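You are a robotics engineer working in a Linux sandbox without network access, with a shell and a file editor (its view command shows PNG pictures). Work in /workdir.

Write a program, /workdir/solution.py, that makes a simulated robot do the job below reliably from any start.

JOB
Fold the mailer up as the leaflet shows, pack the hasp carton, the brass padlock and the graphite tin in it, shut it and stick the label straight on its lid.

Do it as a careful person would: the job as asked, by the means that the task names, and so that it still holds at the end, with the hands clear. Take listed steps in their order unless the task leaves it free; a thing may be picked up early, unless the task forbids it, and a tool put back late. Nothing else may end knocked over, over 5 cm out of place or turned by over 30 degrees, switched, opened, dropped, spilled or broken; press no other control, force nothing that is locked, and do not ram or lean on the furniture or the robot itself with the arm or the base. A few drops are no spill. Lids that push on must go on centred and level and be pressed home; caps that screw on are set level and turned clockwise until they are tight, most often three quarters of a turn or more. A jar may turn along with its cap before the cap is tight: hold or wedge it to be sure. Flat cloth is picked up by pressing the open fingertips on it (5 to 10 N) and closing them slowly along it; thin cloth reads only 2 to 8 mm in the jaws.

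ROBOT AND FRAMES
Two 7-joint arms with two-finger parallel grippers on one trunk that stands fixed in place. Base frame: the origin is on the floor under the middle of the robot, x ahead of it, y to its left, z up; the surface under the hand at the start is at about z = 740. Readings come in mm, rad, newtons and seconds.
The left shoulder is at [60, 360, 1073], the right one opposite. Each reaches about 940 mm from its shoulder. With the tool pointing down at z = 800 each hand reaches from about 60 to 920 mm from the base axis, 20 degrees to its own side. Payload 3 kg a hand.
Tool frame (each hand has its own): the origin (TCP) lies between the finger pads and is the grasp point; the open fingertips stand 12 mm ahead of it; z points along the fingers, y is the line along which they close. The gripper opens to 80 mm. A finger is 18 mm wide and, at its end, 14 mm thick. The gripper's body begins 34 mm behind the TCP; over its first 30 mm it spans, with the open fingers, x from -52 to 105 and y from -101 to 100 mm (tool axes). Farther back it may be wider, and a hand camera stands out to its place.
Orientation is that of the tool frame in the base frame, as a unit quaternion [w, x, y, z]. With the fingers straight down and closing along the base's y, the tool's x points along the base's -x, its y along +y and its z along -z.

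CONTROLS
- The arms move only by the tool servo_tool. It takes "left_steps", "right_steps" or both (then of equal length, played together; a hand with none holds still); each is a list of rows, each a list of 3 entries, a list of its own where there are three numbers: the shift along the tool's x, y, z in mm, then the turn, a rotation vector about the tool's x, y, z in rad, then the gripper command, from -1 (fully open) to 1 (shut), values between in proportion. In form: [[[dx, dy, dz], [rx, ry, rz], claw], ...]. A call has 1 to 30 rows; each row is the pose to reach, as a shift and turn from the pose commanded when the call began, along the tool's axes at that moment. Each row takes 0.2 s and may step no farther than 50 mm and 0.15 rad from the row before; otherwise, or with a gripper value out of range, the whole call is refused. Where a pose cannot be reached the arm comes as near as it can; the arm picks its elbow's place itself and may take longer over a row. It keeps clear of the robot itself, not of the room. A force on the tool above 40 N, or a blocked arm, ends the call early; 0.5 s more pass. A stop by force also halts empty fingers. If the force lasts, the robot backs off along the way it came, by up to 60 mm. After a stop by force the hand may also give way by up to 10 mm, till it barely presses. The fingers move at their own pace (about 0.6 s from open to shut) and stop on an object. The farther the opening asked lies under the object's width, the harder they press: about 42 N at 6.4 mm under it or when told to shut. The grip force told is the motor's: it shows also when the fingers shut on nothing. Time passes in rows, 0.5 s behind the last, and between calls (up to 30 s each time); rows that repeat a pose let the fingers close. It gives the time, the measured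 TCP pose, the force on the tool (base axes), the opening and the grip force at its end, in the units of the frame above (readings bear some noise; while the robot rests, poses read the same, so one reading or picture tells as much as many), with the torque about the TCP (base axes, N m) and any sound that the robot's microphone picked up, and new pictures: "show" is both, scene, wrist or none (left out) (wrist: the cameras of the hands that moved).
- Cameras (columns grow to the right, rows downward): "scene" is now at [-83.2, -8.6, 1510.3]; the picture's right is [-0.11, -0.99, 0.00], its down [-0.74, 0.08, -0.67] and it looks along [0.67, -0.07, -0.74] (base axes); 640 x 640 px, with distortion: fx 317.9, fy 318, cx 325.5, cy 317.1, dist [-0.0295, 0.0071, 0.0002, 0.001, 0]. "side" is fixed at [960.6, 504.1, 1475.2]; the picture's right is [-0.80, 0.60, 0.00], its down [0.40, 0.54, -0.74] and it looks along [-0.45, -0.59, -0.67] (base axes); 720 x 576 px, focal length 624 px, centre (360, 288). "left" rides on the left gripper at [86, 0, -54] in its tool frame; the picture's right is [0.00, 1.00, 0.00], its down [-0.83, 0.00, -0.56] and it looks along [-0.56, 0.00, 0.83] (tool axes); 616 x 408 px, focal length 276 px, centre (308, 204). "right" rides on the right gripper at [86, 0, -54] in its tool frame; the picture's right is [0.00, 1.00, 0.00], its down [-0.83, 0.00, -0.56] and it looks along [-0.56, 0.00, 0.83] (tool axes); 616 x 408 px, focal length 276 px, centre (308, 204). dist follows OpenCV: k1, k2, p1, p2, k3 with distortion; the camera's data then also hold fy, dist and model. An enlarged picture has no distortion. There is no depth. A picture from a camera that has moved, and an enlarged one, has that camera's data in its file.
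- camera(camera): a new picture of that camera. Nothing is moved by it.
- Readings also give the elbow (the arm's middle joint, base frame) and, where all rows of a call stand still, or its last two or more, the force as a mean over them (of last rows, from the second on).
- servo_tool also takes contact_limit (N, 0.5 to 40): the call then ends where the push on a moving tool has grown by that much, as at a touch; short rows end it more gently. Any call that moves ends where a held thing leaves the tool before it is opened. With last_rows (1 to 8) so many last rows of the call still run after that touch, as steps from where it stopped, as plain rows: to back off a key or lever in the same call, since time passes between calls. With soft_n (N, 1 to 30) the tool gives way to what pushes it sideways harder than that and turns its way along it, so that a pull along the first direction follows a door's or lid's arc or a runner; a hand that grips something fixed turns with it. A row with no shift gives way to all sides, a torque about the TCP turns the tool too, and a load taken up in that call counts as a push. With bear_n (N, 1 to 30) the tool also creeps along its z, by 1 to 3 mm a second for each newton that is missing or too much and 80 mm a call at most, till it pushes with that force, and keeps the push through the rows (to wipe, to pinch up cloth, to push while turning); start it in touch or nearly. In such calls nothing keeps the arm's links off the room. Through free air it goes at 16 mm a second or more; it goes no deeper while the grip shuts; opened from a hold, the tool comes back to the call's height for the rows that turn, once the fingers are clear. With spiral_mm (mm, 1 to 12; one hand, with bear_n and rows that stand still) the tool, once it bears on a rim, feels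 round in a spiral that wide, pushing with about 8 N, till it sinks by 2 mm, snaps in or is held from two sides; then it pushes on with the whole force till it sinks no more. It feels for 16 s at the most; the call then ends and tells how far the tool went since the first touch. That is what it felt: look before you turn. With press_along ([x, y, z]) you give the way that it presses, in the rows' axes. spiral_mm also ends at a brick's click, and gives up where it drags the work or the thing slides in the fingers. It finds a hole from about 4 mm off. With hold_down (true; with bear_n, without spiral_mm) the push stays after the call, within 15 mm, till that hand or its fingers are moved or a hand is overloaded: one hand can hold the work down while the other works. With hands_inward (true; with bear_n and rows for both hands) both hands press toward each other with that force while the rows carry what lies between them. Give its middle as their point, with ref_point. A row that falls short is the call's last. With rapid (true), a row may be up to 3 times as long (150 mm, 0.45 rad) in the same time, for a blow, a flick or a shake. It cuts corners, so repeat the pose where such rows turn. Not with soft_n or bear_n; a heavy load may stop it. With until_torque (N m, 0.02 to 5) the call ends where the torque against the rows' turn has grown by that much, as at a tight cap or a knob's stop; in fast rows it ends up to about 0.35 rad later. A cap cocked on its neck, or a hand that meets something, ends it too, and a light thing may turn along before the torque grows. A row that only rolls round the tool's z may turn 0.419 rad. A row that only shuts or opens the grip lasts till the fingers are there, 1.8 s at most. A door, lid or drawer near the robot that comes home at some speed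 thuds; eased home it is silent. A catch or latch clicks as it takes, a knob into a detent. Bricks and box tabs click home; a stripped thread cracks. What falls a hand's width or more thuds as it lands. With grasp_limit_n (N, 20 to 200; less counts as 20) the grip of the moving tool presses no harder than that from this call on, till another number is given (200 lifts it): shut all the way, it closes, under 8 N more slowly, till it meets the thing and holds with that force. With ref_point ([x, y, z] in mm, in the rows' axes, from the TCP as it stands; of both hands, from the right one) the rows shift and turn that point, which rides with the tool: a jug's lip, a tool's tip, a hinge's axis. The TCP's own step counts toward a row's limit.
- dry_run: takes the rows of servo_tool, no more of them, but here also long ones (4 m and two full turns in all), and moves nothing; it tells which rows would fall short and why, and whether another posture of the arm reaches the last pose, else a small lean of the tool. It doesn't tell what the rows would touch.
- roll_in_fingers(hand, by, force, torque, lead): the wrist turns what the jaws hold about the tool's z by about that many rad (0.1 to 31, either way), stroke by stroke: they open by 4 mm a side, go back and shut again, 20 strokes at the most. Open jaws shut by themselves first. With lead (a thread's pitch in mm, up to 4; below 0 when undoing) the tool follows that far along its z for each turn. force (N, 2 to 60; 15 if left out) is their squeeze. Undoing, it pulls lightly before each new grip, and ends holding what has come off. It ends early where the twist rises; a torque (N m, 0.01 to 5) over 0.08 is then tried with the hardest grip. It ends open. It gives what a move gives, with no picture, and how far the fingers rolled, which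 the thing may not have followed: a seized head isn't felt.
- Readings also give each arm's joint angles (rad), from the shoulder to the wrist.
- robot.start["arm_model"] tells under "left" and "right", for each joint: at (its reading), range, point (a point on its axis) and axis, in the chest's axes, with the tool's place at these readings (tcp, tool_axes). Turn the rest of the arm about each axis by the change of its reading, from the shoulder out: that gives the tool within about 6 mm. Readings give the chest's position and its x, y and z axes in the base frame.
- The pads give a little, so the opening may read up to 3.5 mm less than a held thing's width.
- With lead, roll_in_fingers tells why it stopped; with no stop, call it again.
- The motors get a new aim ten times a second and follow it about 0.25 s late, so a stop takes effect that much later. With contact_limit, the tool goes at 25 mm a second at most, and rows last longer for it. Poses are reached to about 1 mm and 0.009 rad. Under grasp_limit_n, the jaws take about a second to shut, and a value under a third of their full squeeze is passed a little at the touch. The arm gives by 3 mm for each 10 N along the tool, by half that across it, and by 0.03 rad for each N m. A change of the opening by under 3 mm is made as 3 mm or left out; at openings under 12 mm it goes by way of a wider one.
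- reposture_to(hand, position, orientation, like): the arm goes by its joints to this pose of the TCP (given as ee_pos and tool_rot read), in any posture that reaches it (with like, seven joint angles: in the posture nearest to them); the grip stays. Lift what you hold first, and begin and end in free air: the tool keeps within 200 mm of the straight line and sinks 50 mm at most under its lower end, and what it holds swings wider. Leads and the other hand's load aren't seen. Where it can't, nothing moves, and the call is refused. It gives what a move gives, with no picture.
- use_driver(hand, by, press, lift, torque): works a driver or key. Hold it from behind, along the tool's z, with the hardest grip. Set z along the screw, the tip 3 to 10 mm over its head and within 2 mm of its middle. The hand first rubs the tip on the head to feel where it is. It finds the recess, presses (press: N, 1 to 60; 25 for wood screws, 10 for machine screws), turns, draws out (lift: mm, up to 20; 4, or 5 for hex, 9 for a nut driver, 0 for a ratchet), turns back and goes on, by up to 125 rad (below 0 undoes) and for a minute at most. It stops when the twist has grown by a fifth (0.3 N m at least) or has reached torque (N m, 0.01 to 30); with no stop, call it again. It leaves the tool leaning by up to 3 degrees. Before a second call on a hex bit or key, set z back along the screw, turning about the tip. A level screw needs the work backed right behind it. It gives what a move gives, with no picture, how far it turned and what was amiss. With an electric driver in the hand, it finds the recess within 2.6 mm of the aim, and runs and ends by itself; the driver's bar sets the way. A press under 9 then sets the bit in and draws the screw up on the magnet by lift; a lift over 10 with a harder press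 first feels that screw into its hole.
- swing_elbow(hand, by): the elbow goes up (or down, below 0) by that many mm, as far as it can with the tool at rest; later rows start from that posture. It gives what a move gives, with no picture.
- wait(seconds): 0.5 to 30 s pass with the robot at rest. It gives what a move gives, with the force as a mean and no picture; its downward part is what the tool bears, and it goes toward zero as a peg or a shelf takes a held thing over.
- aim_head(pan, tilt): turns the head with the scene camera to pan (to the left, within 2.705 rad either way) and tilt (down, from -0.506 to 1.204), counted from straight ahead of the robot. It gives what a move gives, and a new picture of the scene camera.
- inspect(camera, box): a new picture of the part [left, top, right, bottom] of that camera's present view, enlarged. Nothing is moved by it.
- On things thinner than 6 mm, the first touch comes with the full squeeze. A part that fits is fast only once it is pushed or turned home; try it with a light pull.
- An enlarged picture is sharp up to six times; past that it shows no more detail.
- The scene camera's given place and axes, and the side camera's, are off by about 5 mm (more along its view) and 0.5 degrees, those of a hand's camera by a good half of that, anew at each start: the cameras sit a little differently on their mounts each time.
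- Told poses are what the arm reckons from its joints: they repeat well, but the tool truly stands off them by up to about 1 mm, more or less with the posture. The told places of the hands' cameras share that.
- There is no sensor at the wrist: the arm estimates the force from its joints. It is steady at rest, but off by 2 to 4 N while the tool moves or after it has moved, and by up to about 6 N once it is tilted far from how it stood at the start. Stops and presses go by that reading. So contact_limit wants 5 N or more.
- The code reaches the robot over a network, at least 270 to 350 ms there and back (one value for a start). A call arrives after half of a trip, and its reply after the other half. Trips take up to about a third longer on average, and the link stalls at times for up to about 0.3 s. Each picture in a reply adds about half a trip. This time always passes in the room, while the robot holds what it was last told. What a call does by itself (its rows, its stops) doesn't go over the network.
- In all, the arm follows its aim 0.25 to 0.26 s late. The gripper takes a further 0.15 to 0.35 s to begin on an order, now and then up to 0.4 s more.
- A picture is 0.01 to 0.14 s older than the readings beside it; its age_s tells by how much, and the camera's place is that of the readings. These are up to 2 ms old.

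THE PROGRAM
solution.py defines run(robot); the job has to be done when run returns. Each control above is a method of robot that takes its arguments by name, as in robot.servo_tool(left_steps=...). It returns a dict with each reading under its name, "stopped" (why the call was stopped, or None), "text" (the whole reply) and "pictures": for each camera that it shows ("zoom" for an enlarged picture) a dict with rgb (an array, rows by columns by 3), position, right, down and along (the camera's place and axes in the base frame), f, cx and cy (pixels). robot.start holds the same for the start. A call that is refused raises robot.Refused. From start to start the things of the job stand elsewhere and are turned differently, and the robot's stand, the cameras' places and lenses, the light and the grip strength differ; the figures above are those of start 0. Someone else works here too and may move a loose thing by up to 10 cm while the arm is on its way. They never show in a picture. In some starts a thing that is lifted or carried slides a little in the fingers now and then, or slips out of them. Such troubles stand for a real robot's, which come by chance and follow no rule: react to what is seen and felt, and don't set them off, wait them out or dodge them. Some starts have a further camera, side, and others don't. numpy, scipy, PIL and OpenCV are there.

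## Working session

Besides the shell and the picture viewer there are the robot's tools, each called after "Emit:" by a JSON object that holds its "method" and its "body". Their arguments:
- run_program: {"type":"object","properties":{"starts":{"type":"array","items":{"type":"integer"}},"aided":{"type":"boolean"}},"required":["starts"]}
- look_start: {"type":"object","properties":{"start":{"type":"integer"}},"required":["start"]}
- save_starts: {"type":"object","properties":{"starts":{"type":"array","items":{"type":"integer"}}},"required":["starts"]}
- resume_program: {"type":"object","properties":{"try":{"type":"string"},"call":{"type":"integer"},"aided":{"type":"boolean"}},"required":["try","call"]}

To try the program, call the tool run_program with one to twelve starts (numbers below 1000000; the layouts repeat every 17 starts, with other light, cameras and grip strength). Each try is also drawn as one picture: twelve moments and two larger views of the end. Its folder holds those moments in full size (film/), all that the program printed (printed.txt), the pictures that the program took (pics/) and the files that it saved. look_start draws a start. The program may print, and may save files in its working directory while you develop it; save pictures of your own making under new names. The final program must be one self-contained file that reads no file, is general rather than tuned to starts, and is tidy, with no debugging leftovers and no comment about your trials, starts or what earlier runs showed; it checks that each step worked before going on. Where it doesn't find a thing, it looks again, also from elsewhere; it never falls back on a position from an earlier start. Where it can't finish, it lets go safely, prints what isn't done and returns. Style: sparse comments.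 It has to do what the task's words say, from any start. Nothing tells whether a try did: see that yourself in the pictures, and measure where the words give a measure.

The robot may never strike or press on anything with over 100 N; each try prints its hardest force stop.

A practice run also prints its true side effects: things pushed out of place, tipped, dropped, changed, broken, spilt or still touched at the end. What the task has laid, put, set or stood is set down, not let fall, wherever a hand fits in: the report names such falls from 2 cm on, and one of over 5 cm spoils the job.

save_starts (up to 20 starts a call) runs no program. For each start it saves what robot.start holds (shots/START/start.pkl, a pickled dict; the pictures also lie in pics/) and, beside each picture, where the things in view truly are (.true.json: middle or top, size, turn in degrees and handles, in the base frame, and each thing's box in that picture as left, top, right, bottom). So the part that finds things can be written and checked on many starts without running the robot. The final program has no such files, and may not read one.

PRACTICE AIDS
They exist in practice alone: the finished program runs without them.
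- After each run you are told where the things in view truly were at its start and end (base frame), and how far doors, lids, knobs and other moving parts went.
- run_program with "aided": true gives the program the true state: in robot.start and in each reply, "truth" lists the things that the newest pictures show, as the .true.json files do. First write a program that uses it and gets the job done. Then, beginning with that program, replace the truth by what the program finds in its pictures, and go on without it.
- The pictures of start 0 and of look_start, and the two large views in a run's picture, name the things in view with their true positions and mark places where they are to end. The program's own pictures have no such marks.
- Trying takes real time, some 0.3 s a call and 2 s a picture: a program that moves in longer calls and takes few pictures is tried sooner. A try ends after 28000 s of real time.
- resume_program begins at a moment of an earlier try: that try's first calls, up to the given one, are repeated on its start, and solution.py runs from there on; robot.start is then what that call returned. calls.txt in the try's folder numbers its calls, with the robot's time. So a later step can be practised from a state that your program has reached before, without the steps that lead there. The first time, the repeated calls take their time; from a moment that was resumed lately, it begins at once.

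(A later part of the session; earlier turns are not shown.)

```bash
cd /workdir; ./sm 079 230 3 | cut -c1-260; grep 'held\[' runs/079_start*/log.txt | cut -c1-220
```

```text
## runs/079_start35: == DONE t925 real 1986
== end [491.0, -32.0, 741.0] -1 0 LOW=90 LWT=89 RFE=90 RBE=90 RLW=89 ROW=90 RWT=89 RIW=90 label [ -0.7 -19.   59. ] 2 hasp  [  3.8 -47.9  11. ] -90 brass [-6.8 46.9 11. ] 3 graph [10.  -0.8 11. ] -3
## runs/079_start36: == DONE t945 real 2076
stopped in row 8 (right hand): the force on the tool passed its limit at 40 N (the readings are from after the stop); the commanded pose is now the measured one
the hasp carton slipped from the fingers
== end [504.0, -80.0, 741.0] -1 0 LFE=90 LLW=89 LOW=90 LWT=88 RLW=89 ROW=90 RWT=88 RIW=91 label [  0.4 -21.   59. ] 1 hasp  [ -2.2 -48.   11. ] 88 brass [ 8.2 48.1 11. ] 0 graph [22.1 -3.6 11. ] -10
## runs/079_start39: == DONE t943 real 2032
stopped in row 5 (left hand): the force on the tool passed its limit at 40 N (the readings are from after the stop); the commanded pose is now the measured one
== end [473.0, -32.0, 741.0] 0 0 LLW=89 LOW=90 LWT=89 RFE=90 RLW=89 ROW=90 RWT=88 RIW=91 label [ -1. -21.  59.] 2 hasp  [  0. -49.  11.] -90 brass [-9. 44. 11.] 0 graph [ 3. -3. 11.] 0
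## runs/079_start40: == FAILED pack the graphite tin
the graphite tin met something on its way down
the left hand does not hold the graphite tin
the graphite tin met something on its way down
the graphite tin met something on its way down
the graphite tin met something on its way down
== FAILED pack the graphite tin
== end [501.0, -160.0, 741.0] -2 0 LFE=90 LOW=90 LWT=89 LIW=91 ROW=90 RWT=89 label [  34.6 -359.    76. ] -9 hasp  [  6.7 -47.8  11. ] 89 brass [-8.5 42.7 11. ] 3 graph [121.7 297.4  17. ] -10
## runs/079_start41: == DONE t886 real 2002
== end [478.0, -115.0, 741.0] 0 0 LLW=89 LOW=90 LWT=89 RFE=90 RLW=89 ROW=90 RWT=89 RIW=90 label [  3. -20.  59.] 1 hasp  [  5. -47.  11.] 88 brass [ 6. 49. 11.] 0 graph [23. -2. 11.] -28
  fit[151] fit:835<look_in_hand:862<tip:1015 len 1355 share 0.97 moved 7 0.3s err [ 0.1 -0.6 -1. ] -2.0 tilt 26/26 LBE=91/83 BAD
  fit[158] fit:835<look_in_hand:862<fold_ears:1147 len 920 share 0.97 moved 1 0.3s err [ 0.2 -0.5 -0.6] -2.0 tilt 26/26 LBE=91/83 LWT=1/7 BAD
## runs/079_start42: == DONE t891 real 1953
== end [512.0, -78.0, 741.0] 1 0 LLW=89 LOW=90 LWT=89 RFE=90 RLW=89 ROW=90 RWT=89 RIW=90 label [ -0.4 -21.   59. ] 1 hasp  [  8.2 -46.2  11. ] 89 brass [-8.2 48.1 11. ] 1 graph [32.  -2.6 11. ] 0
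  fit[159] fit:835<look_in_hand:862<fold_ears:1147 len 743 share 0.92 moved 2 0.3s err [-0.2  0.4 -0.8] -2.0 tilt 26/26 LBE=90/84 RWT=2/7 BAD
## runs/079_start44: == DONE t914 real 2071
== end [528.0, -68.0, 741.0] 1 0 LLW=89 LOW=90 LWT=90 RFE=90 RLW=89 ROW=90 RWT=90 RIW=89 label [  0.7 -18.   59. ] 1 hasp  [  8.1 -49.1  11. ] 89 brass [-6.2 48.1 11. ] 0 graph [12.  -2.2 11. ] -20
## runs/079_start48: == DONE t891 real 1931
== end [482.0, -177.0, 741.0] -1 0 LLW=89 LOW=90 LWT=88 RBE=90 RLW=89 ROW=90 RWT=90 RIW=89 label [  0.4 -22.   59. ] 1 hasp  [ -0.2 -47.   11. ] -90 brass [-8.9 51.9 11. ] 1 graph [12.1 -2.8 11. ] -4
## runs/079_start50: == DONE t994 real 2101
the graphite tin slipped from the fingers
the left hand does not hold the graphite tin
== end [524.0, -84.0, 741.0] 1 0 LOW=90 LWT=89 RFE=90 RBE=90 RLW=89 ROW=90 RWT=88 RIW=91 label [  0.7 -20.   59. ] 1 hasp  [  0.2 -47.   11. ] -90 brass [-11.2  47.2  11. ] 1 graph [26.9 -3.5 11. ] 16
## runs/079_start58: == DONE t917 real 2013
== end [487.0, -111.0, 741.0] 0 0 LOW=90 LWT=89 RFE=90 RBE=90 RLW=89 ROW=90 RWT=90 RIW=89 label [  1. -22.  59.] 2 hasp  [  0. -47.  11.] -89 brass [10. 47. 11.] 1 graph [29. -1. 11.] -28
  fit[161] fit:835<look_in_hand:862<fold_ears:1147 len 938 share 0.95 moved 4 0.3s err [-0.4  0.4  0.3] -2.7 tilt 27/26 LBE=90/84 RWT=2/8 BAD
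  fit[161] fit:835<look_in_hand:862<fold_ears:1147 len 853 share 0.88 moved 4 0.3s err [-0.4  0.3  0.4] -2.6 tilt 27/26 LBE=90/84 RWT=2/8 BAD
  fit[161] fit:835<look_in_hand:862<fold_ears:1147 len 853 share 0.88 moved 4 0.3s err [-0.4  0.3  0.4] -2.6 tilt 27/26 LBE=90/84 RWT=2/8 BAD
## runs/079_start63: == DONE t1010 real 2059
the hasp carton slipped from the fingers
stopped in row 1 (left hand): the force on the tool passed its limit at 40 N (the readings are from after the stop); the commanded pose is now the measured one
the graphite tin slipped from the fingers
== end [476.0, -119.0, 741.0] -2 0 LOW=90 LWT=89 RFE=90 RBE=90 RLW=89 ROW=90 RWT=89 RIW=90 label [ -0.3 -21.   59. ] 2 hasp  [ -3.2 -51.1  11. ] -87 brass [ 2.4 45.1 11. ] 0 graph [20.2 -4.3 11. ] 13
## runs/079_start64: == DONE t1028 real 2149
stopped in row 5 (left hand): the force on the tool passed its limit at 40 N (the readings are from after the stop); the commanded pose is now the measured one
the left hand does not hold the graphite tin
the lid does not stay shut
the lid does not stay shut
== end [513.0, -5.0, 741.0] -3 0 LFE=90 LLW=89 LOW=90 LWT=88 RBE=90 RLW=89 ROW=90 RWT=88 label [ -1.  -20.1  59. ] 1 hasp  [  3.4 -45.9  11. ] 89 brass [-11.4  46.5  11. ] 3 graph [13.  -0.3 11. ] -4
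runs/079_start35/log.txt:  held[300] carton -6.5 true [-3.3 -0.3] z 55.0 tilt 0
runs/079_start35/log.txt:  held[324] padlock -7.0 true [-0.2  1. ] z 54.0 tilt 0
runs/079_start35/log.txt:  held[348] tin -8.0 true [-1.8  0.1] z 55.0 tilt 0
runs/079_start36/log.txt:  held[339] carton -5.5 true [-2.5 -1.6] z 53.0 tilt 0
runs/079_start36/log.txt:  held[363] padlock -3.0 true [2.2 0.5] z 54.0 tilt 0
runs/079_start36/log.txt:  held[387] tin 0.0 true [-1.6 -0.7] z 55.0 tilt 1
runs/079_start39/log.txt:  held[324] carton -3.5 true [-1.7  0.3] z 54.0 tilt 0
runs/079_start39/log.txt:  held[348] padlock -6.0 true [-0.7 -0.1] z 53.0 tilt 0
runs/079_start39/log.txt:  held[372] tin -6.0 true [-3.3 -0.1] z 54.0 tilt 0
runs/079_start40/log.txt:  held[298] carton -8.5 true [-1.3  1.8] z 53.0 tilt 0
runs/079_start40/log.txt:  held[322] padlock -7.0 true [-1.2 -0.4] z 54.0 tilt 1
runs/079_start40/log.txt:  held[346] tin -31.0 true [-2.5 -0.1] z 54.0 tilt 0
runs/079_start40/log.txt:  held[397] tin -30.0 true [-2.2 -0. ] z 54.0 tilt 0
runs/079_start40/log.txt:  held[428] tin -29.0 true [-1.1  0.3] z 54.0 tilt 1
runs/079_start40/log.txt:  held[459] tin -30.0 true [-1.5  1.4] z 55.0 tilt 0
runs/079_start41/log.txt:  held[298] carton -7.5 true [-3.3 -0.5] z 54.0 tilt 0
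runs/079_start41/log.txt:  held[322] padlock -4.0 true [0.4 0.7] z 53.0 tilt 0
runs/079_start41/log.txt:  held[346] tin -21.0 true [-3.6  0. ] z 54.0 tilt 0
runs/079_start42/log.txt:  held[299] carton -7.5 true [-1.5  0.7] z 54.0 tilt 0
runs/079_start42/log.txt:  held[323] padlock -5.0 true [1.7 0.1] z 54.0 tilt 1
runs/079_start42/log.txt:  held[347] tin -29.0 true [-2.   0.6] z 54.0 tilt 0
runs/079_start44/log.txt:  held[303] carton -11.5 true [-3.9 -1.4] z 51.0 tilt 1
runs/079_start44/log.txt:  held[327] padlock -4.0 true [1.2 1.3] z 53.0 tilt 0
runs/079_start44/log.txt:  held[351] tin -7.0 true [-2.2 -0.6] z 55.0 tilt 0
runs/079_start48/log.txt:  held[302] carton -5.5 true [-1.4  1.6] z 54.0 tilt 0
runs/079_start48/log.txt:  held[326] padlock -6.0 true [-0.1  0.5] z 53.0 tilt 1
runs/079_start48/log.txt:  held[350] tin -8.0 true [-1.4  0.6] z 54.0 tilt 0
runs/079_start50/log.txt:  held[309] carton -5.5 true [-2.6  1.6] z 54.0 tilt 0
runs/079_start50/log.txt:  held[333] padlock -6.0 true [-1.9  0. ] z 54.0 tilt 0
runs/079_start50/log.txt:  held[399] tin -26.0 true [-2.5 -0.7] z 55.0 tilt 0
runs/079_start58/log.txt:  held[305] carton -5.5 true [-3.   0.3] z 55.0 tilt 0
runs/079_start58/log.txt:  held[329] padlock -2.0 true [ 1.8 -0.2] z 54.0 tilt 0
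runs/079_start58/log.txt:  held[353] tin -28.0 true [-3.7  0.2] z 54.0 tilt 0
runs/079_start63/log.txt:  held[318] carton -2.5 true [-4.8 -0.7] z 54.0 tilt 0
runs/079_start63/log.txt:  held[347] padlock -3.0 true [-2.1 -0.5] z 54.0 tilt 0
runs/079_start63/log.txt:  held[394] tin -19.0 true [-4.2 -0.4] z 54.0 tilt 0
runs/079_start64/log.txt:  held[317] carton -7.5 true [-2.8  0.7] z 54.0 tilt 0
runs/079_start64/log.txt:  held[341] padlock -8.0 true [-1.   1.1] z 54.0 tilt 0
runs/079_start64/log.txt:  held[382] tin -13.0 true [-2.6  1. ] z 54.0 tilt 0
```

```bash
cd /workdir; wc -l src/*; cat src/c_job.py
```

```text
  418 src/a_base.py
  369 src/b_eyes.py
  705 src/c_job.py
   27 src/d_run.py
 1519 total


# ---------------------------------------------------------------- the job

# Folding the back wall by the lid: roll, back wall, lid's slope, slack along u, front wall.
BACK_FOLD = np.array([(36, 0, 0, 0, 80), (34, 10, 16, -1, 80), (30, 22, 30, -2, 80), (24, 42, 48, -3, 80),
                      (15, 62, 60, -3, 78), (6, 80, 70, -4, 74), (1, 98, 78, -5, 70), (0, 115, 86, -5, 65),
                      (0, 128, 92, -5, 61), (0, 138, 96, -5, 58), (0, 145, 98, -5, 57)], float)
# Creasing a side wall: roll, its angle, radius of the finger, lean of the hand.
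SIDE_FOLD = [(26, -9, 116, 60), (24, 10, 112, 58), (21, 30, 108, 54), (18, 50, 102, 48), (14, 65, 100, 42),
             (8, 80, 100, 38), (0, 94, 100, 35)]
SIDE_RISE = [(38, 135, 12), (42, 110, 13), (54, 102, 18), (66, 100, 25), (80, 100, 32), (92, 100, 35)]
# Squeezing its tabs in: the outer finger's v and z, the opening, lean of the hand.
SQUEEZE = [(95.5, 27, 32, 0), (97, 26, 24, -10), (98, 26, 18, -12), (98, 27, 14, -10), (94.3, 25, 8, 0)]
SETBACK = 84  # from the table's edge to the mailer's middle while the front wall is folded
Good = namedtuple('Good', 'title width length force u v z roll')
GOODS = {'carton': Good('hasp carton', 36, 85, 20, 2, -47, 18.5, -14),
         'padlock': Good('brass padlock', 40, 34, 40, 6, 45, 18.5, 14),
         'tin': Good('graphite tin', 44, 44, 40, 6, -3, 25, 0)}
Hold = namedtuple('Hold', 'side v lean wall roll frame')


class Job:
    def __init__(self, robot):
        self.arms = Arms(robot)
        self.eyes = Eyes(self.arms)
        self.box = self.place = Frame.flat((500, -80), 0)
        self.shape = dict.fromkeys(FOLDS, 0.0)
        self.outcomes = [{}]
        self.holder = self.edge = self.room = None
        self.lifted, self.doubted = set(), []

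    # ------------------------------------------------------------ looking

    def views(self, frame):
        points = np.concatenate([c for folds in self.outcomes for c in corners_of(frame, {**self.shape, **folds})])
        views = [view for view in (self.eyes.see(camera, points) for camera in self.eyes.mounts) if view]
        if not views:
            raise Trouble('the mailer is out of sight')
        return views

    def expect(self, names, *angles):
        """Notes how the folds about to be worked may stand afterwards, the wanted way first."""
        self.outcomes = [dict(zip(names, np.atleast_1d(a))) for a in angles]

    def fit(self, frame, play=ON_TABLE, slack=2, bent={}):
        views = self.views(frame)
        fits = [fit_mailer(views, frame, {**self.shape, **folds, **bent}, play,
                           {k: 12 if k in folds else slack for k in FOLDS}) for folds in self.outcomes]
        return max(fits, key=lambda fit: fit.length + 30 * (fit is fits[0]))

    def seen(self):
        """Tries to find the mailer on the table anew, and how the folds stand that were last worked."""
        fit = self.fit(self.box)
        if not sound(fit):
            wide = self.eyes.around('scene', self.box, 0, 330)
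            found = search_mailer(wide, fit.shape, self.box.origin, 150, self.box.yaw + np.arange(-48, 49, 4))
            fit = max(fit, self.fit(found), key=lambda fit: fit.length)
        if sound(fit):
            self.box, self.shape, self.outcomes = fit.frame, fit.shape, [{}]
        return sound(fit)

    def look(self):
        if not self.seen():
            self.clear_hands()
            if not self.seen():
                raise Trouble('the mailer is not to be seen as expected')
        return self.box

    def look_in_hand(self, before=None):
        """Where the tipped mailer hangs in the holding hand."""
        s, v, _, _, roll, _ = self.holder
        self.check_pinch(s, 'front wall')
        wanted, low = before or self.box.rolled(roll), ('outer', -np.sign(roll))
        fit = self.fit(wanted, IN_HAND, 5, {low: max(self.shape[low], abs(roll) * 0.5)})
        if (not sound(fit) or fit.frame.distance(wanted, [(-56, v, 48)]) > 8
                or fit.frame.angle(wanted) > (5 if before else 9)):
            raise Trouble('the mailer slipped in the fingers')
        self.shape.update({k: fit.shape[k] for k in self.outcomes[0]})
        self.outcomes = [{}]
        return fit.frame

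    def survey(self):
        """Finds the flat mailer and the table's edge, and measures the cameras' places on it."""
        self.eyes.aim_head(self.box.origin)
        self.clear_hands()
        area = [(x, y, TABLE) for x in (260, 860) for y in (-620, 460)]
        scene = self.eyes.see('scene', area)
        found = search_mailer(scene, self.shape, self.box.origin, 270, range(-60, 61, 4))
        self.box = fit_mailer([scene], found, self.shape, ON_TABLE, {}).frame
        self.clear_hands()
        views, points = self.views(self.box), np.concatenate(corners_of(self.box, self.shape))
        for camera, v, z in ((130, 170, 210), (180, 130, 260)):
            self.arms.move({s: [Frame.flat(self.box.origin, 0).pose([10, v * s, z], tool(camera * s), 80)]
                            for s in SIDES})
            views += [self.eyes.see(NAME[s], points) for s in SIDES]
        self.clear_hands()
        views = [view for view in views + [self.eyes.see('scene', points)] if view]
        fit = fit_mailer(views, self.box, self.shape, ON_TABLE, {}, (3, 3, 4, 0.4, 0.4, 0.4))
        if fit.share < 0.85 or fit.length < 4000:
            raise Trouble('the flat mailer was not seen well')
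        self.box = fit.frame
        self.eyes.mounts.update(fit.mounts)
        scene = self.eyes.see('scene', area)
        self.edge = find_edge(scene, self.box.origin[1])
        if self.edge is None:
            raise Trouble("the table's edge was not seen")
        self.room = Room(scene, self.box, self.edge)

    def search(self, s, title, find, places):
        """Looks round for a thing with the head and with a hand. What a close look once missed comes last."""
        doubted = None
        for u, v in places:
            near = Frame.flat(self.place.point([u, v, 0]), 0)
            for camera in ('scene', NAME[s]):
                if camera != 'scene':
                    self.arms.move({s: [near.pose([-30, 0, 310], tool(140 * s), 60)]})
                found = find(camera, near, 230)
                if camera != 'scene':
                    self.park(s)
                if found and all(found.distance(other, [(0, 0, 0)]) > 25 for other in self.doubted):
                    return found
                doubted = found or doubted
        if not doubted:
            raise Trouble(f'the {title} was not found')
        return doubted

    def look_closely(self, s, title, find, guess, above):
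        for _ in range(3):
            self.arms.move({s: [above(guess)]})
            found = find(NAME[s], guess, 115)
            if not found:
                self.doubted.append(guess)
                raise Trouble(f'the {title} is no longer where it was seen')
            if norm(found.origin - guess.origin) < 15:
                return found
            guess = found
        raise Trouble(f'the {title} does not stay in its place')

    # ------------------------------------------------------------ coming and going

    def parking(self, s, R, gap):
        x, y, _ = self.box.origin
        return Pose(np.array([np.clip(x, 440, 520), y + 320 * s, TABLE + 450]) + 150 * R[:, 2], R, gap)

    def ready(self, s, way):
        """Turns a hand, high beside the mailer, to suit a way."""
        now = self.arms.aim[s]
        parked = self.parking(s, now.R, way[0].gap)
        try:
            if norm(parked.p - now.p) > 15:
                self.arms.move({s: [parked]}, step=45)
            if len(way) == 1 and norm(rotvec(now.R.T @ way[0].R)) < 0.1:
                return
        except OutOfReach:
            if self.arms.aim[s].p[2] < TABLE + 200:
                raise
        self.arms.swing(s, [self.parking(s, way[0].R, way[0].gap)] + way)

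    def park(self, s):
        self.ready(s, [self.parking(s, tool(90 * s), self.arms.aim[s].gap)])

    def withdraw(self, s):
        """Lets go, backs out along the fingers and parks."""
        pose = self.arms.aim[s]
        if pose.p[2] < TABLE + 280:
            if pose.gap < 20 and self.arms.width(s) > 1:
                self.arms.set_gap(s, max(45, self.arms.width(s) + 10))
            back = self.arms.aim[s].shifted(-65 * pose.R[:, 2])
            with suppress(OutOfReach):
                self.arms.move({s: [back, back.shifted(40 * Z)]}, step=25)
        self.park(s)

    def clear_hands(self):
        for s in SIDES:
            if not self.holder or s != self.holder.side:
                self.withdraw(s)
        self.let_go()

    def approach(self, ways):
        """Brings hands to the first poses of their ways, and looks again from there."""
        for s, way in ways.items():
            self.ready(s, way(self.box))
        for _ in range(3):
            before = self.box
            self.arms.move({s: way(before)[:1] for s, way in ways.items()})
            if self.look().distance(before) < 8:
                return self.box
        raise Trouble('the mailer does not stay in its place')

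    def check_pinch(self, s, part, low=1.5, high=5):
        if not low < self.arms.width(s) < high:
            raise Trouble(f'the {NAME[s]} hand does not hold the {part}')

    # ------------------------------------------------------------ holding the mailer by its front wall

    def holding(self, roll, wall=None):
        s, v, lean, usual, _, frame = self.holder
        return on_front(frame.rolled(roll), s, v, 0, wall or usual, lean=lean)

    def hold(self, s, v=72, lean=0, wall=90, aside=0):
        """Pinches the front wall and slides the mailer to the working place, or so far to the left of it."""
        if self.holder and self.holder[:2] == (s, s * v) and self.arms.width(s) > 1.5:
            return
        self.let_go()
        rest, place = self.shape['front'], self.place.moved(aside * Y)

        def grip(F, gap, up=0, part=0):
            return on_front(F, s, s * v, gap, rest + part * (wall - rest), up, lean)

        F = self.approach({s: lambda F: [grip(F, 50, 55), grip(F, 50), grip(place.rolled(-26 * s), 0, 0, 1)]})
        if not self.arms.move({s: [grip(F, 50, 30), grip(F, 50)]}, step=10, contact_limit=12):
            raise Trouble(f'the {NAME[s]} hand met something at the front wall')
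        self.arms.set_gap(s, 0, grasp_limit_n=200)
        self.check_pinch(s, 'front wall')
        self.holder = Hold(s, s * v, lean, wall, 0, place)
        self.arms.move({s: [grip(F.towards(place, k), 0, 0, k) for k in np.arange(1, 5) / 4]}, step=12)
        self.box, self.shape['front'] = place, wall
        if self.look().distance(place) > 9 or not self.holder:
            raise Trouble('the mailer is not held squarely')

    def tip(self, roll):
        """Rolls the held mailer so that one side comes off the table."""
        s, start = self.holder.side, self.holder.roll
        self.holder = self.holder._replace(roll=roll)
        if roll != start:
            self.arms.move({s: [self.holding(r) for r in np.linspace(start, roll, 7)[1:]]})
        return self.look_in_hand()

    def let_go(self):
        """Lays the held mailer flat, lets its front wall spring back and parks the hand."""
        if not self.holder:
            return
        s, roll = self.holder.side, self.holder.roll
        way = [self.holding(r) for r in np.linspace(roll, 0, 7)[1:]] * bool(roll)
        if not self.locked(RIGHT):
            way.append(self.holding(0, 80))
            self.shape['front'] = 80
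        self.holder = None
        if way:
            self.arms.move({s: way}, contact_limit=12)
        # The card can cling to a pad; sliding down along the wall frees it.
        pose = self.arms.aim[s].opened(22)
        deeper = pose.shifted(10 * pose.R[:, 2])
        self.arms.move({s: [pose, pose, deeper, deeper, deeper.opened(50), deeper.opened(50)]}, step=4)
        self.withdraw(s)

    def slide(self, aside=0):
        """Slides the open mailer to the working place, or beside it, unless it is there."""
        if self.box.distance(self.place.moved(aside * Y)) > 30 and self.lift() > 85:
            self.hold(RIGHT, aside=aside)
            self.let_go()
            self.look()

    def locked(self, s):
        return self.shape['outer', s] > 80 and self.shape['inner', s] > 75

    # ------------------------------------------------------------ folding

    def push_to_edge(self):
        """Squares the flat mailer to the table's edge, with its front wall standing out over it."""
        for _ in range(4):
            F = self.box
            if abs(F.origin[0] - self.edge - SETBACK) < 6 and abs(F.yaw) < 4:
                return
            goal = self.room.place(F, [self.edge + SETBACK], F.origin[1], 30)
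            ends = {s: np.sign(F.local(F.point(100 * s * Y) * 2 - goal.point(100 * s * Y))[0] + 3) for s in SIDES}
            F = self.approach({s: lambda F, s=s: [behind_side(F, s, 78 * ends[s], z) for z in (110, 0)]
                               for s in SIDES})
            self.arms.move({s: [behind_side(F, s, 78 * ends[s], z) for z in (40, 12)] for s in SIDES})
            # The fingertips feel for the table, and then skim just above it.
            self.arms.move({s: [behind_side(F, s, 78 * ends[s], -2)] * 3 for s in SIDES}, step=4)
            skim = {s: self.arms.pose(s).p[2] - self.arms.aim[s].p[2] - 0.6 for s in SIDES}
            self.arms.move({s: [behind_side(F, s, 78 * ends[s], skim[s])]
                            + [behind_side(F.towards(goal, k), s, 66.8 * ends[s], skim[s]) for k in np.arange(9) / 8]
                            for s in SIDES}, step=12)
            self.arms.move({s: [behind_side(goal, s, 70 * ends[s], z) for z in (skim[s], 110)] for s in SIDES})
            self.box = goal
            self.look()
        raise Trouble("the mailer does not come square to the table's edge")

    def fold_front(self):
        self.push_to_edge()
        self.clear_hands()
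        move = self.arms.move

        def under(F):
            return [under_front(F, u, z) for u, z in ((-115, 110), (-130, 30), (-124, -2), (-106, -20))]

        F = self.approach({RIGHT: lambda F: [on_bottom(F, 110), on_bottom(F, 0)],
                           LEFT: lambda F: under(F) + [against_front(F, 90), against_front(F, 143)]})
        if abs(F.origin[0] - self.edge - SETBACK) > 9 or abs(F.yaw) > 6:
            raise Trouble("the mailer has left the table's edge")
        move({RIGHT: [on_bottom(F, 8)]})
        unloaded = self.arms.force(RIGHT)
        move({RIGHT: [on_bottom(F, 1)]}, step=3)
        missing = 16 - (self.arms.force(RIGHT) - unloaded)[2]
        move({RIGHT: [on_bottom(F, 1 - np.clip(missing / 4.2, -2, 4))]})
        self.expect(['front'], 80, 40, 0)
        move({LEFT: under(F)[1:]})
        move({LEFT: [under_front(F, u, z) for u, z in ((-105, -13), (-105, -5), (-104, 5), (-101, 16), (-96, 26))]
< truncated lines 307-417 >
...F, s, 50, 190, 12)] + [under_side(F, s, *k) for k in SIDE_RISE]
                    + [under_side(F, s, 105, 97, 35, 35)])

        F = self.approach({s: lambda F: rise(F)[::3] + [astride_side(F, s, 98, 26, 18, -12)]})
        walls = (88, 88) if s == LEFT else (80, 73)
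        self.expect(['front', 'back', ('front ear', s), ('back ear', s), ('outer', s), ('top', s), ('inner', s)],
                    (90,) * 7, (*walls, 85, 85, 52, 50, 55), (*walls, 85, 85, 46, 6, 2))
        move({s: rise(F)}, step=15)
        roof = between([(105, 49.5, 50, 35), (96, 47, 50, 35), (95.5, 42, 50, 20), (95.5, 34, 42, 8)], 4)
        move({s: [astride_side(F, s, *k) for k in [(105, 49.5, 50, 35)] + roof]}, step=6)
        clicks = self.arms.clicks
        for _ in range(6):
            for k in SQUEEZE:
                move({s: [astride_side(F, s, *k)] * 3}, step=5, swivel=3.5)
            if self.arms.width(s) < 16.5:
                # Pinched, the tabs stand over their slots and the fingers drag them in; the palm seats them.
                move({s: [astride_side(F, s, 94.3, 18, 8, 0)]}, step=2, contact_limit=20)
                move({s: [astride_side(F, s, 97.5, 24, 17, 0)] * 3}, step=5)
                move({s: [astride_side(F, s, 97.5, 6, 17, 0)]}, step=3, contact_limit=20)
                move({s: [astride_side(F, s, 97.5, 26, 17, 0)]}, step=8)
            if self.arms.clicks > clicks:
                del self.outcomes[1:]
                break
        if s == RIGHT:
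            # Ears that the clamp has opened would block the left wall, so the fingertips push them back.
            keys = ((70, 0), (70, 28), (48, 28), (48, -2), (48, 28), (100, 50))
            move({LEFT: [over_ears(F, z, 50, 0, out, 76) for z, out in keys]}, step=10)
        move({s: [astride_side(F, s, 105, z, 32, 0) for z in (26, 26, 26, 110)]})
        self.park(s)
        if s == RIGHT:
            self.park(LEFT)
        self.look()
        if not self.locked(s):
            raise Trouble(f'the {NAME[s]} wall is not locked')

    def lift(self):
        """How far the lid stands above shut."""
        return 180 - self.shape['back'] - self.shape['lid']

    def crease_flap(self):
        self.hold(RIGHT)
        start, peak, rest = (self.lift(), self.shape['flap']), (150, 100), (122, 52)
        F = self.approach({LEFT: lambda F: [on_flap(F, LEFT, *start, 50, 80), on_flap(F, LEFT, *start, 0),
                                            on_flap(F, LEFT, *peak, 0)]})
        start = self.lift(), self.shape['flap']
        self.arms.move({LEFT: [on_flap(F, LEFT, *start, 50, back) for back in (20, 0)]})
        self.arms.set_gap(LEFT, 0)
        self.check_pinch(LEFT, 'tuck flap')
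        self.expect(['lid', 'flap'], (-27, 50), (-22, 25), (-19, 0))
        self.arms.move({LEFT: [on_flap(F, LEFT, *k, 0) for k in between([start, peak], 12)]})
        self.arms.wait(1)
        self.arms.move({LEFT: [on_flap(F, LEFT, *k, 0) for k in between([peak, rest], 6)]})
        self.arms.set_gap(LEFT, 40)
        self.clear_hands()
        self.look()
        if self.shape['flap'] < 35:
            raise Trouble('the tuck flap is not creased')

    # ------------------------------------------------------------ packing

    def holds(self, name):
        """Looks from above whether one of the goods lies in the mailer."""
        self.arms.move({LEFT: [self.box.pose([0, 0, 150], tool(180), 50)]})
        plan = self.eyes.around('left', self.box, 10, 110).plan(self.box, 15, 85, 1)
        self.park(LEFT)
        return colours_of_goods(plan, 1)[name][35:145].sum() > 300

    def carry(self, name, way):
        if not (self.arms.move({LEFT: way}, step=22, carrying=True) and self.arms.width(LEFT) > 10):
            raise Trouble(f'the {GOODS[name].title} slipped from the fingers')

    def beside(self, v, z):
        """The left hand's lane into the mailer, in front of the lid's wing."""
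        return self.box.pose([-10, v, z], tool(178), 0)

    def set_in(self, name, u, short):
        """Brings the held thing into the mailer, with the middle of its body at u."""
        good = GOODS[name]
        self.carry(name, [self.beside(255, 48 + short)])
        held = self.box.moved([-10, 255, 46], -2)
        end = far_end(self.eyes.around('left', held, 16, 60), name, held)
        if end is not None and abs(end - good.length / 2) > 6:
            u -= np.clip(end - good.length / 2, -30, 30)
        if not self.seen():
            raise Trouble('the mailer is not to be seen as expected')

        def put(up):
            return self.box.pose([u, good.v, good.z + short + up], turn(good.roll * X) @ tool(180), 0, (0, 0, 6))

        self.carry(name, [self.beside(155, 84), put(70), put(60)])
        self.arms.move({LEFT: [put(0)]}, step=6, carrying=True, contact_limit=8)
        if self.arms.pose(LEFT).p[2] - put(0).p[2] > 22:
            raise Trouble(f'the {good.title} met something on its way down')
        self.arms.set_gap(LEFT, good.width + 5)
        self.arms.move({LEFT: [put(up).opened(good.width + 5) for up in (30, 100)]})

    def pack(self, name):
        good, move = GOODS[name], self.arms.move

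        def find(camera, near, half):
            view = self.eyes.around(camera, near, 10, half)
            return view and find_grip(view, name, good.width, near, half)

        def grip(spot, z, gap=good.width + 20):
            return spot.pose((z + spot.short) * Z, tool((spot.yaw - 45) % 180 + 45 - spot.yaw), gap, (0, 0, 6))

        self.let_go()
        if name in self.lifted and self.holds(name):
            return
        spot = self.search(LEFT, good.title, find, ((50, 330), (0, 90), (200, 420), (-100, 450)))
        u, v, _ = self.look().local(spot.origin)
        if abs(u) < 50 and abs(v) < 82:
            return
        if -180 < u < 260 and v < 230:
            self.slide(max(-135, self.place.local(spot.origin)[1] - 245))
        self.ready(LEFT, [grip(spot, 100), grip(spot, 8), self.beside(-47, 15)])
        spot = self.look_closely(LEFT, good.title, find, spot, lambda spot: grip(spot, 100))
        move({LEFT: [grip(spot, 100), grip(spot, 60)]})
        if not move({LEFT: [grip(spot, 8)]}, step=8, contact_limit=8):
            raise Trouble(f'the hand met something beside the {good.title}')
        self.arms.set_gap(LEFT, 0, grasp_limit_n=good.force)
        self.check_pinch(LEFT, good.title, good.width - 4, good.width + 3)
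        self.lifted.add(name)
        shackle_ahead = name == 'padlock' and grip(spot, 0).R[:, 0] @ spot.axes[:, 0] < 0
        try:
            self.carry(name, [grip(spot, z, 0) for z in (25, 45)])
            self.set_in(name, good.u - 14 * shackle_ahead, spot.short)
        except Trouble:
            if self.arms.aim[LEFT].gap == 0 and self.arms.width(LEFT) > 10:
                here = self.arms.aim[LEFT]
                self.carry(name, [here.shifted((TABLE + 100 - here.p[2]) * Z), self.beside(255, 88), grip(spot, 45, 0)])
                move({LEFT: [grip(spot, 8, 0)]}, step=6, carrying=True, contact_limit=8)
                self.arms.set_gap(LEFT, good.width + 20)
            raise
        if not self.holds(name):
            raise Trouble(f'the {good.title} is not in the mailer')

    # ------------------------------------------------------------ shutting

    def fold_wing(self, s):
        """One hand steadies the lid by its flap while the other sweeps a wing in."""
        def sweep(F, angles, off=0):
            return [behind_wing(F, s, self.lift(), a, off) for a in angles]

        def steady(F, gap, back=0):
            return on_flap(F, -s, self.lift(), self.shape['flap'], gap, back)

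        self.slide()
        F = self.approach({s: lambda F: [sweep(F, [0], 25)[0].shifted(F.axes @ [0, 70 * s, 40])] + sweep(F, (0, 150)),
                           -s: lambda F: [steady(F, 50, 80), steady(F, 0)]})
        self.arms.move({-s: [steady(F, 50, 20), steady(F, 50)], s: sweep(F, [0], 12)})
        self.arms.set_gap(-s, 0, grasp_limit_n=200)
        self.check_pinch(-s, 'tuck flap')
        self.expect([('wing', s)], 88, 45, 0)
        self.arms.move({s: sweep(F, (*range(0, 121, 15), 130, 140, 152))})
        self.arms.wait(3)
        clear = sweep(F, [90], 12)[0]
        self.arms.move({s: sweep(F, (135, 120, 105, 90)) + [clear, clear.shifted(F.axes @ [0, 80 * s, 60])]})
        self.arms.set_gap(-s, 40)
        self.arms.move({-s: [steady(F, 40, 70)]})
        for side in SIDES:
            self.park(side)
        self.look()
        if self.shape['wing', s] < 72:
            raise Trouble(f'the {NAME[s]} wing is not folded')

    def shut(self):
        """The left hand bends the flap in behind the front wall while the right one backs the mailer."""
        move = self.arms.move

        def push(F, lifts, off=0):
            return [over_corner(F, lift, self.shape['flap'] + 5, 8, off) for lift in lifts]

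        def backing(F):
            return [behind_box(F, *k) for k in ((-10, 190, -270), (30, 80, -160), (20, 10, -60), (10,), (3,), ())]

        self.slide()
        start = max(self.lift(), 58)
        F = self.approach({LEFT: lambda F: [push(F, [start], 12)[0].shifted(40 * Z), over_corner(F, 34, 108)],
                           RIGHT: backing})
        self.expect(['lid', 'flap'], (90, 90), (72, 100), (52, 62), (35, 60), (10, 50), (-27, 50))
        move({LEFT: push(F, [start], 12)})
        move({LEFT: push(F, np.linspace(start, 55, 8)) + [over_corner(F, 45, 58)]}, step=12)
        move({LEFT: [over_corner(F, 41, 68)]}, step=5)
        move({RIGHT: backing(F)[1:]})
        for k in ((38, 80), (36, 95), (34, 111), (28, 111), (21, 107)):
            move({LEFT: [over_corner(F, *k)]}, step=5)
        move({LEFT: [on_lid(F, 16, -20), on_lid(F, 11, -12)]}, step=4, contact_limit=20)
        move({RIGHT: backing(F)[3::-1]})
        move({LEFT: [on_lid(F, 5, -3), on_lid(F, -2, 1)]}, step=3, contact_limit=15)
        self.arms.wait(5)
        move({LEFT: [on_lid(F, 8, 0), F.pose([-40, 0, 200], tool(90), 40)]})
        for s in SIDES:
            self.park(s)
        self.look()
        if self.lift() > 5:
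            raise Trouble('the lid does not stay shut')

    # ------------------------------------------------------------ labelling

    def label_near(self, camera, near, half):
        view = self.eyes.around(camera, near, LABEL_HEIGHT, half)
        return view and find_label(view, near, half)

    def take_label(self):
        """Pinches the label's near right corner and peels it off the feeder."""
        move = self.arms.move

        def above(G):
            return G.pose([0, 0, 200], tool(180), 32)

        G = self.search(RIGHT, 'label', self.label_near, ((60, -340), (160, -240), (0, -450)))
        self.ready(RIGHT, [above(G), at_label(G, -22, 80, 32), at_label(self.box, -42, 73, 0)])
        G = self.look_closely(RIGHT, 'label', self.label_near, G, above)
        move({RIGHT: [at_label(G, -45, 150, 32), at_label(G, -45, 130, 32)]})
        if not move({RIGHT: [at_label(G, y, 80, 32) for y in (-45, -22)]}, step=6, contact_limit=8):
            raise Trouble('the hand met something at the label')
        move({RIGHT: [at_label(G, -22, z, gap) for z, gap in ((80, 22), (81, 14), (82, 7), (82, 0)) for _ in (0, 1)]},
             grasp_limit_n=30)
        peel = ((-22, 86), (-21, 92), (-19, 100), (-16, 108), (-13, 116), (-13, 130))
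        if not move({RIGHT: [at_label(G, *k, 0) for k in peel]}, step=3, contact_limit=8):
            raise Trouble('the label does not come off the feeder')
        move({RIGHT: [at_label(G, -22, 160, 0)]})
        return G

    def lay_label(self, L):
        """Lays the held label loosely on the lid at L, and corrects for how it sits in the fingers."""
        move, H = self.arms.move, L
        above = L.pose([0, 10, 280], tool(90, 15, -90), 0)
        self.ready(LEFT, [above, on_label(L, 0, 60)])
        move({RIGHT: [at_label(H, -26, 160, 0)]}, step=25)
        move({LEFT: [above]})
        for left in (2, 1, 0):
            move({RIGHT: [at_label(H, -13, 110, 0)]}, step=12)
            move({RIGHT: [at_label(H, y, z, 0) for y, z in ((-13, 98), (-18, 88), (-21, 80), (-22, 73))]}, step=3)
            laid = self.laid_label(L)
            if not laid or not left or laid.angle(L) < 3.2 and norm(laid.origin - L.origin) < 7:
                return H, laid
            move({RIGHT: [at_label(H, y, z, 0) for y, z in ((-18, 88), (-13, 110))]}, step=4)
            H = H.carried(laid, L)

    def laid_label(self, L):
        view = self.eyes.around('left', L, LID_HEIGHT, 75)
        return view and find_laid_label(view, L)

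    def stick_label(self):
        move = self.arms.move
        self.look()
        feeder = self.take_label()
        H, L = self.lay_label(self.look().moved(-20 * Y))
        if not L and self.label_near('scene', feeder, 160):
            raise Trouble('the label stayed on the feeder')
        L = L or H
        move({LEFT: [on_label(L, 0, 150, 120)]})
        for x in (14, -14, 0):
            move({LEFT: [on_label(L, x, 80), on_label(L, x, 66)]})
            move({LEFT: [on_label(L, x, 52)]}, step=3, contact_limit=6)
            if x:
                move({LEFT: [on_label(L, x, 72)]})
        move({RIGHT: [at_label(H, -19, 77, 10)] * 3})
        move({RIGHT: [at_label(H, -42, 77, 10), at_label(H, -55, 80, 10)]}, step=3)
        move({RIGHT: [at_label(H, -200, 190, 10)]})
        self.park(RIGHT)
        move({LEFT: [on_label(L, 0, 90), L.pose([0, 0, 110], tool(180), 0)]})
        for gap in (0, 26, 49):
            for x in (0, 16, -16):
                move({LEFT: [L.pose([x, 0, z], tool(180), gap) for z in (72, 72, 66, 62, 59, 56.5, 56.5, 56.5, 72)]})
        move({LEFT: [L.pose([0, 10, 280], tool(90, 15, -90), 49)]})
        stuck = self.laid_label(L)
        self.clear_hands()
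        if not stuck or stuck.angle(self.look()) > 5:
            print('Not done: the label is not seen to lie straight on the lid.')


def sound(fit):
    return fit.share > 0.7 and fit.length > 250


def steps_of(job):
    return [('find the flat mailer', job.survey),
            ('fold the front wall', job.fold_front),
            ('fold the back wall', job.fold_back),
            ('fold the left ears', lambda: job.fold_ears(LEFT)),
            ('fold the right ears', lambda: job.fold_ears(RIGHT)),
            ('crease the right wall', lambda: job.crease_side(RIGHT)),
            ('lock the right wall', lambda: job.lock_side(RIGHT)),
            ('crease the left wall', lambda: job.crease_side(LEFT)),
            ('lock the left wall', lambda: job.lock_side(LEFT)),
            ('crease the tuck flap', job.crease_flap),
            *((f'pack the {good.title}', lambda name=name: job.pack(name)) for name, good in GOODS.items()),
            ('fold the left wing', lambda: job.fold_wing(LEFT)),
            ('fold the right wing', lambda: job.fold_wing(RIGHT)),
            ('shut the lid', job.shut),
            ('stick the label', job.stick_label)]
```

```bash
cd /workdir; cat src/b_eyes.py | sed -n 215,369p
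```

```text
    step = 0.5 + 0.5 * (half > 200)
    plan = view.plan(near, LABEL_HEIGHT, half, step)
    table = plan[is_table(plan), 2]
    if len(table) < 100:
        return None
    level = np.median(table)
    for line in blobs(is_grey(plan) & (plan[..., 2] > level + 0.25), half, step, 9)[:12]:
        frame, (width, length) = rectangle(line, near)
        behind = view.plan(frame.moved(70 * X), LABEL_HEIGHT, 30, 3)
        dark = (behind[..., 2] < level) & (behind[..., 1] < -0.07) & (behind[..., 0] < 0.2)
        if abs(width - 50) < 9 and 67 < length < 106 and dark.mean() > 0.5:
            found = match_label(view, frame, LABEL_HEIGHT, lambda c: c[..., 2] < level + 0.25, 4)
            if found:
                return found
    return None


def find_laid_label(view, near):
    """The frame of the label on the lid. Its right end, which may still be held off the lid, does not count."""
    return match_label(view, near, LID_HEIGHT + 1, is_card, 24, -12)


def shine(c):
    """How much of a patch is bare steel."""
    return ((np.abs(c[..., 0] - 0.15) < 0.25) & (c[..., 1] < -0.06)).sum()


def colours_of_goods(plan, step):
    warm, green = plan[..., 0], plan[..., 1]
    blue, yellow = (warm < -0.2) & (green < 0), (np.abs(warm - 1.2) < 0.75) & (green > 0.05)
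    by_blue = cv2.distanceTransform(cv2.medianBlur(np.uint8(~blue), 5), cv2.DIST_L2, 3) < 17 / step
    return {'carton': blue, 'stripe': yellow & by_blue, 'padlock': yellow & ~by_blue,
            'tin': (warm < 0.3) & (green > 0.15)}


def far_end(view, name, frame):
    """The greatest x, in a frame under it, of the top of one of the goods."""
    lines = blobs(colours_of_goods(view.plan(frame, 16, 90, 1), 1)[name] & (np.abs(np.arange(-90, 91)) < 20), 90, 1, 5)
    return lines[0][:, 0].max() if lines and cv2.contourArea(lines[0]) > 200 else None


def find_good(view, name, near, half):
    """The frame under the middle of one of the goods, at near's height; its y is the way to grip it."""
    step = 0.5 + (half > 120)
    masks = colours_of_goods(view.plan(near, 9, half, step), step)
    wanted = {'carton': (42, 90), 'padlock': (40, 44), 'tin': (45, 49)}[name]
    for line in blobs(masks[name] | masks['stripe'] & (name == 'carton'), half, step, 8)[:6]:
        frame, size = rectangle(line, near)
        if np.abs(size - wanted).max() > 13:
            continue
        if name == 'padlock':
            turns = [frame.moved([0, 0, 0], a) for a in (0, 90, 180, 270)]
            return max(turns, key=lambda f: shine(view.plan(f.moved(32 * X), 8, 13, 1)))
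        return frame.moved([0, 0, 0], 90) if name == 'carton' else Frame(frame.origin, near.axes)
    return None


class Spot(Frame):
    """The frame under a thing to be gripped, and by how much the fingers must stop short of its ground."""

    def __init__(self, frame, short=0):
        super().__init__(frame.origin, frame.axes)
        self.short = short


def find_grip(view, name, width, near, half):
    """Where and how to grip one of the goods, on the board or on the table."""
    found = find_good(view, name, Frame.flat(near.origin, near.yaw, BOARD_HEIGHT), half)
    if not found:
        return None
    around = view.plan(found, 0, 30, 2)
    if is_table(around).sum() <= is_card(around).sum():
        return Spot(found)
    found = find_good(view, name, Frame.flat(near.origin, near.yaw), half) or found
    x, y = np.abs(np.arange(-50, 51, 2))[:, None], np.abs(np.arange(-50, 51, 2))

    def room(frame, across):
        return is_table(view.plan(frame, 0, 50, 2))[(x < across) & (np.abs(y - width / 2 - 17) < 10)].mean()

    turns = [Frame.flat(found.origin, found.yaw + by) for by in (range(-80, 91, 10) if name == 'tin' else [0])]
    best = max(turns, key=lambda frame: room(frame, 30) - 0.0002 * frame.angle(near))
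    return Spot(best, 0 if room(best, 13) > 0.96 else BOARD_HEIGHT)


class Room:
    """How much free table there is round the flat mailer."""
    STEP, HALF = 3, 600

    def __init__(self, view, box, edge):
        self.frame, self.edge = Frame.flat(box.origin, 0), edge
        free = np.uint8(is_table(view.plan(self.frame, 0, self.HALF, self.STEP)))
        free[:int((edge + 25 - box.origin[0] + self.HALF) / self.STEP)] = 1
        self.outline = np.concatenate([between(np.r_[c[:len(c) // 2], c[:1]], 6)
                                       for c, _ in panels(dict.fromkeys(FOLDS, 0))])
        blank = np.zeros_like(free)
        for panel in corners_of(box, dict.fromkeys(FOLDS, 0)):
            cv2.fillConvexPoly(blank, cv2.convexHull(self.cells(panel)[:, ::-1].copy()), 1)
        free = cv2.medianBlur(free | cv2.dilate(blank, np.ones((5, 5), np.uint8)), 5)
        self.distance = cv2.distanceTransform(free, cv2.DIST_L2, 5) * self.STEP

    def cells(self, points):
        return np.int32(np.clip(self.frame.local(points)[:, :2] + self.HALF, 0, 2 * self.HALF) / self.STEP)

    def clearance(self, points):
        return self.distance[tuple(self.cells(points).T)].min()

    def place(self, box, xs, y, reach):
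        """A place square to the table with room round it and on the way there, near x = 490 and that y."""
        def worth(goal):
            on_way = min(self.clearance(box.towards(goal, k).point(self.outline)) for k in (0.25, 0.5, 0.75))
            return (min(self.clearance(goal.point(self.outline)), 40) + min(on_way, 12) * 3
                    - 0.15 * norm(goal.origin[:2] - (490, y)))

        return max((Frame.flat((x, box.origin[1] + by), 0) for x in xs for by in range(-reach, reach + 1, 10)),
                   key=worth)


class Eyes:
    """Takes enlarged pictures, and keeps what is known about the cameras."""

    def __init__(self, arms):
        self.arms, self.table = arms, {}
        self.mounts = {camera: np.zeros(6) for camera in ('scene', 'left', 'right')}
        self.latest = dict(arms.robot.start['pictures'])
        self.seats = {}
        for s in SIDES:
            hand, picture = arms.pose(s), self.latest[NAME[s]]
            axes = np.array([picture[k] for k in ('right', 'down', 'along')]).T
            self.seats[NAME[s]] = s, hand.R.T @ (picture['position'] - hand.p), hand.R.T @ axes

    def aim_head(self, point):
        x, y, z = point - self.latest['scene']['position']
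        reply = self.arms.call('aim_head', pan=np.arctan2(y, x), tilt=min(1.2, np.arctan2(-z, np.hypot(x, y))))
        self.latest['scene'] = reply['pictures']['scene']

    def see(self, camera, points):
        """A view enlarged about some points, or None if they lie outside the camera's picture."""
        picture = self.latest[camera]
        eye = Frame(picture['position'], np.array([picture[k] for k in ('right', 'down', 'along')]).T)
        if camera in self.seats:
            s, place, axes = self.seats[camera]
            hand = self.arms.pose(s)
            eye = Frame(hand.p + hand.R @ place, hand.R @ axes)
        q, size = eye.local(points), np.array(picture['rgb'].shape[1::-1])
        pixels = q[:, :2] / np.maximum(q[:, 2:], 1) * picture['f'] + [picture['cx'], picture['cy']]
        low, high = np.clip(pixels.min(0) - 12, 0, size), np.clip(pixels.max(0) + 12, 0, size)
        if (high - low).min() < 30:
            return None
        half = size * np.clip(((high - low) / size).max(), 0.2, 1) / 2
        middle = np.clip((low + high) / 2, half, size - half)
        box = np.r_[middle - half, middle + half].round().astype(int).tolist()
        return View(camera, self.arms.call('inspect', camera=camera, box=box)['pictures']['zoom'], self)

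    def around(self, camera, frame, z, half):
        return self.see(camera, frame.point([(x, y, z) for x in (-half, half) for y in (-half, half)]))
```

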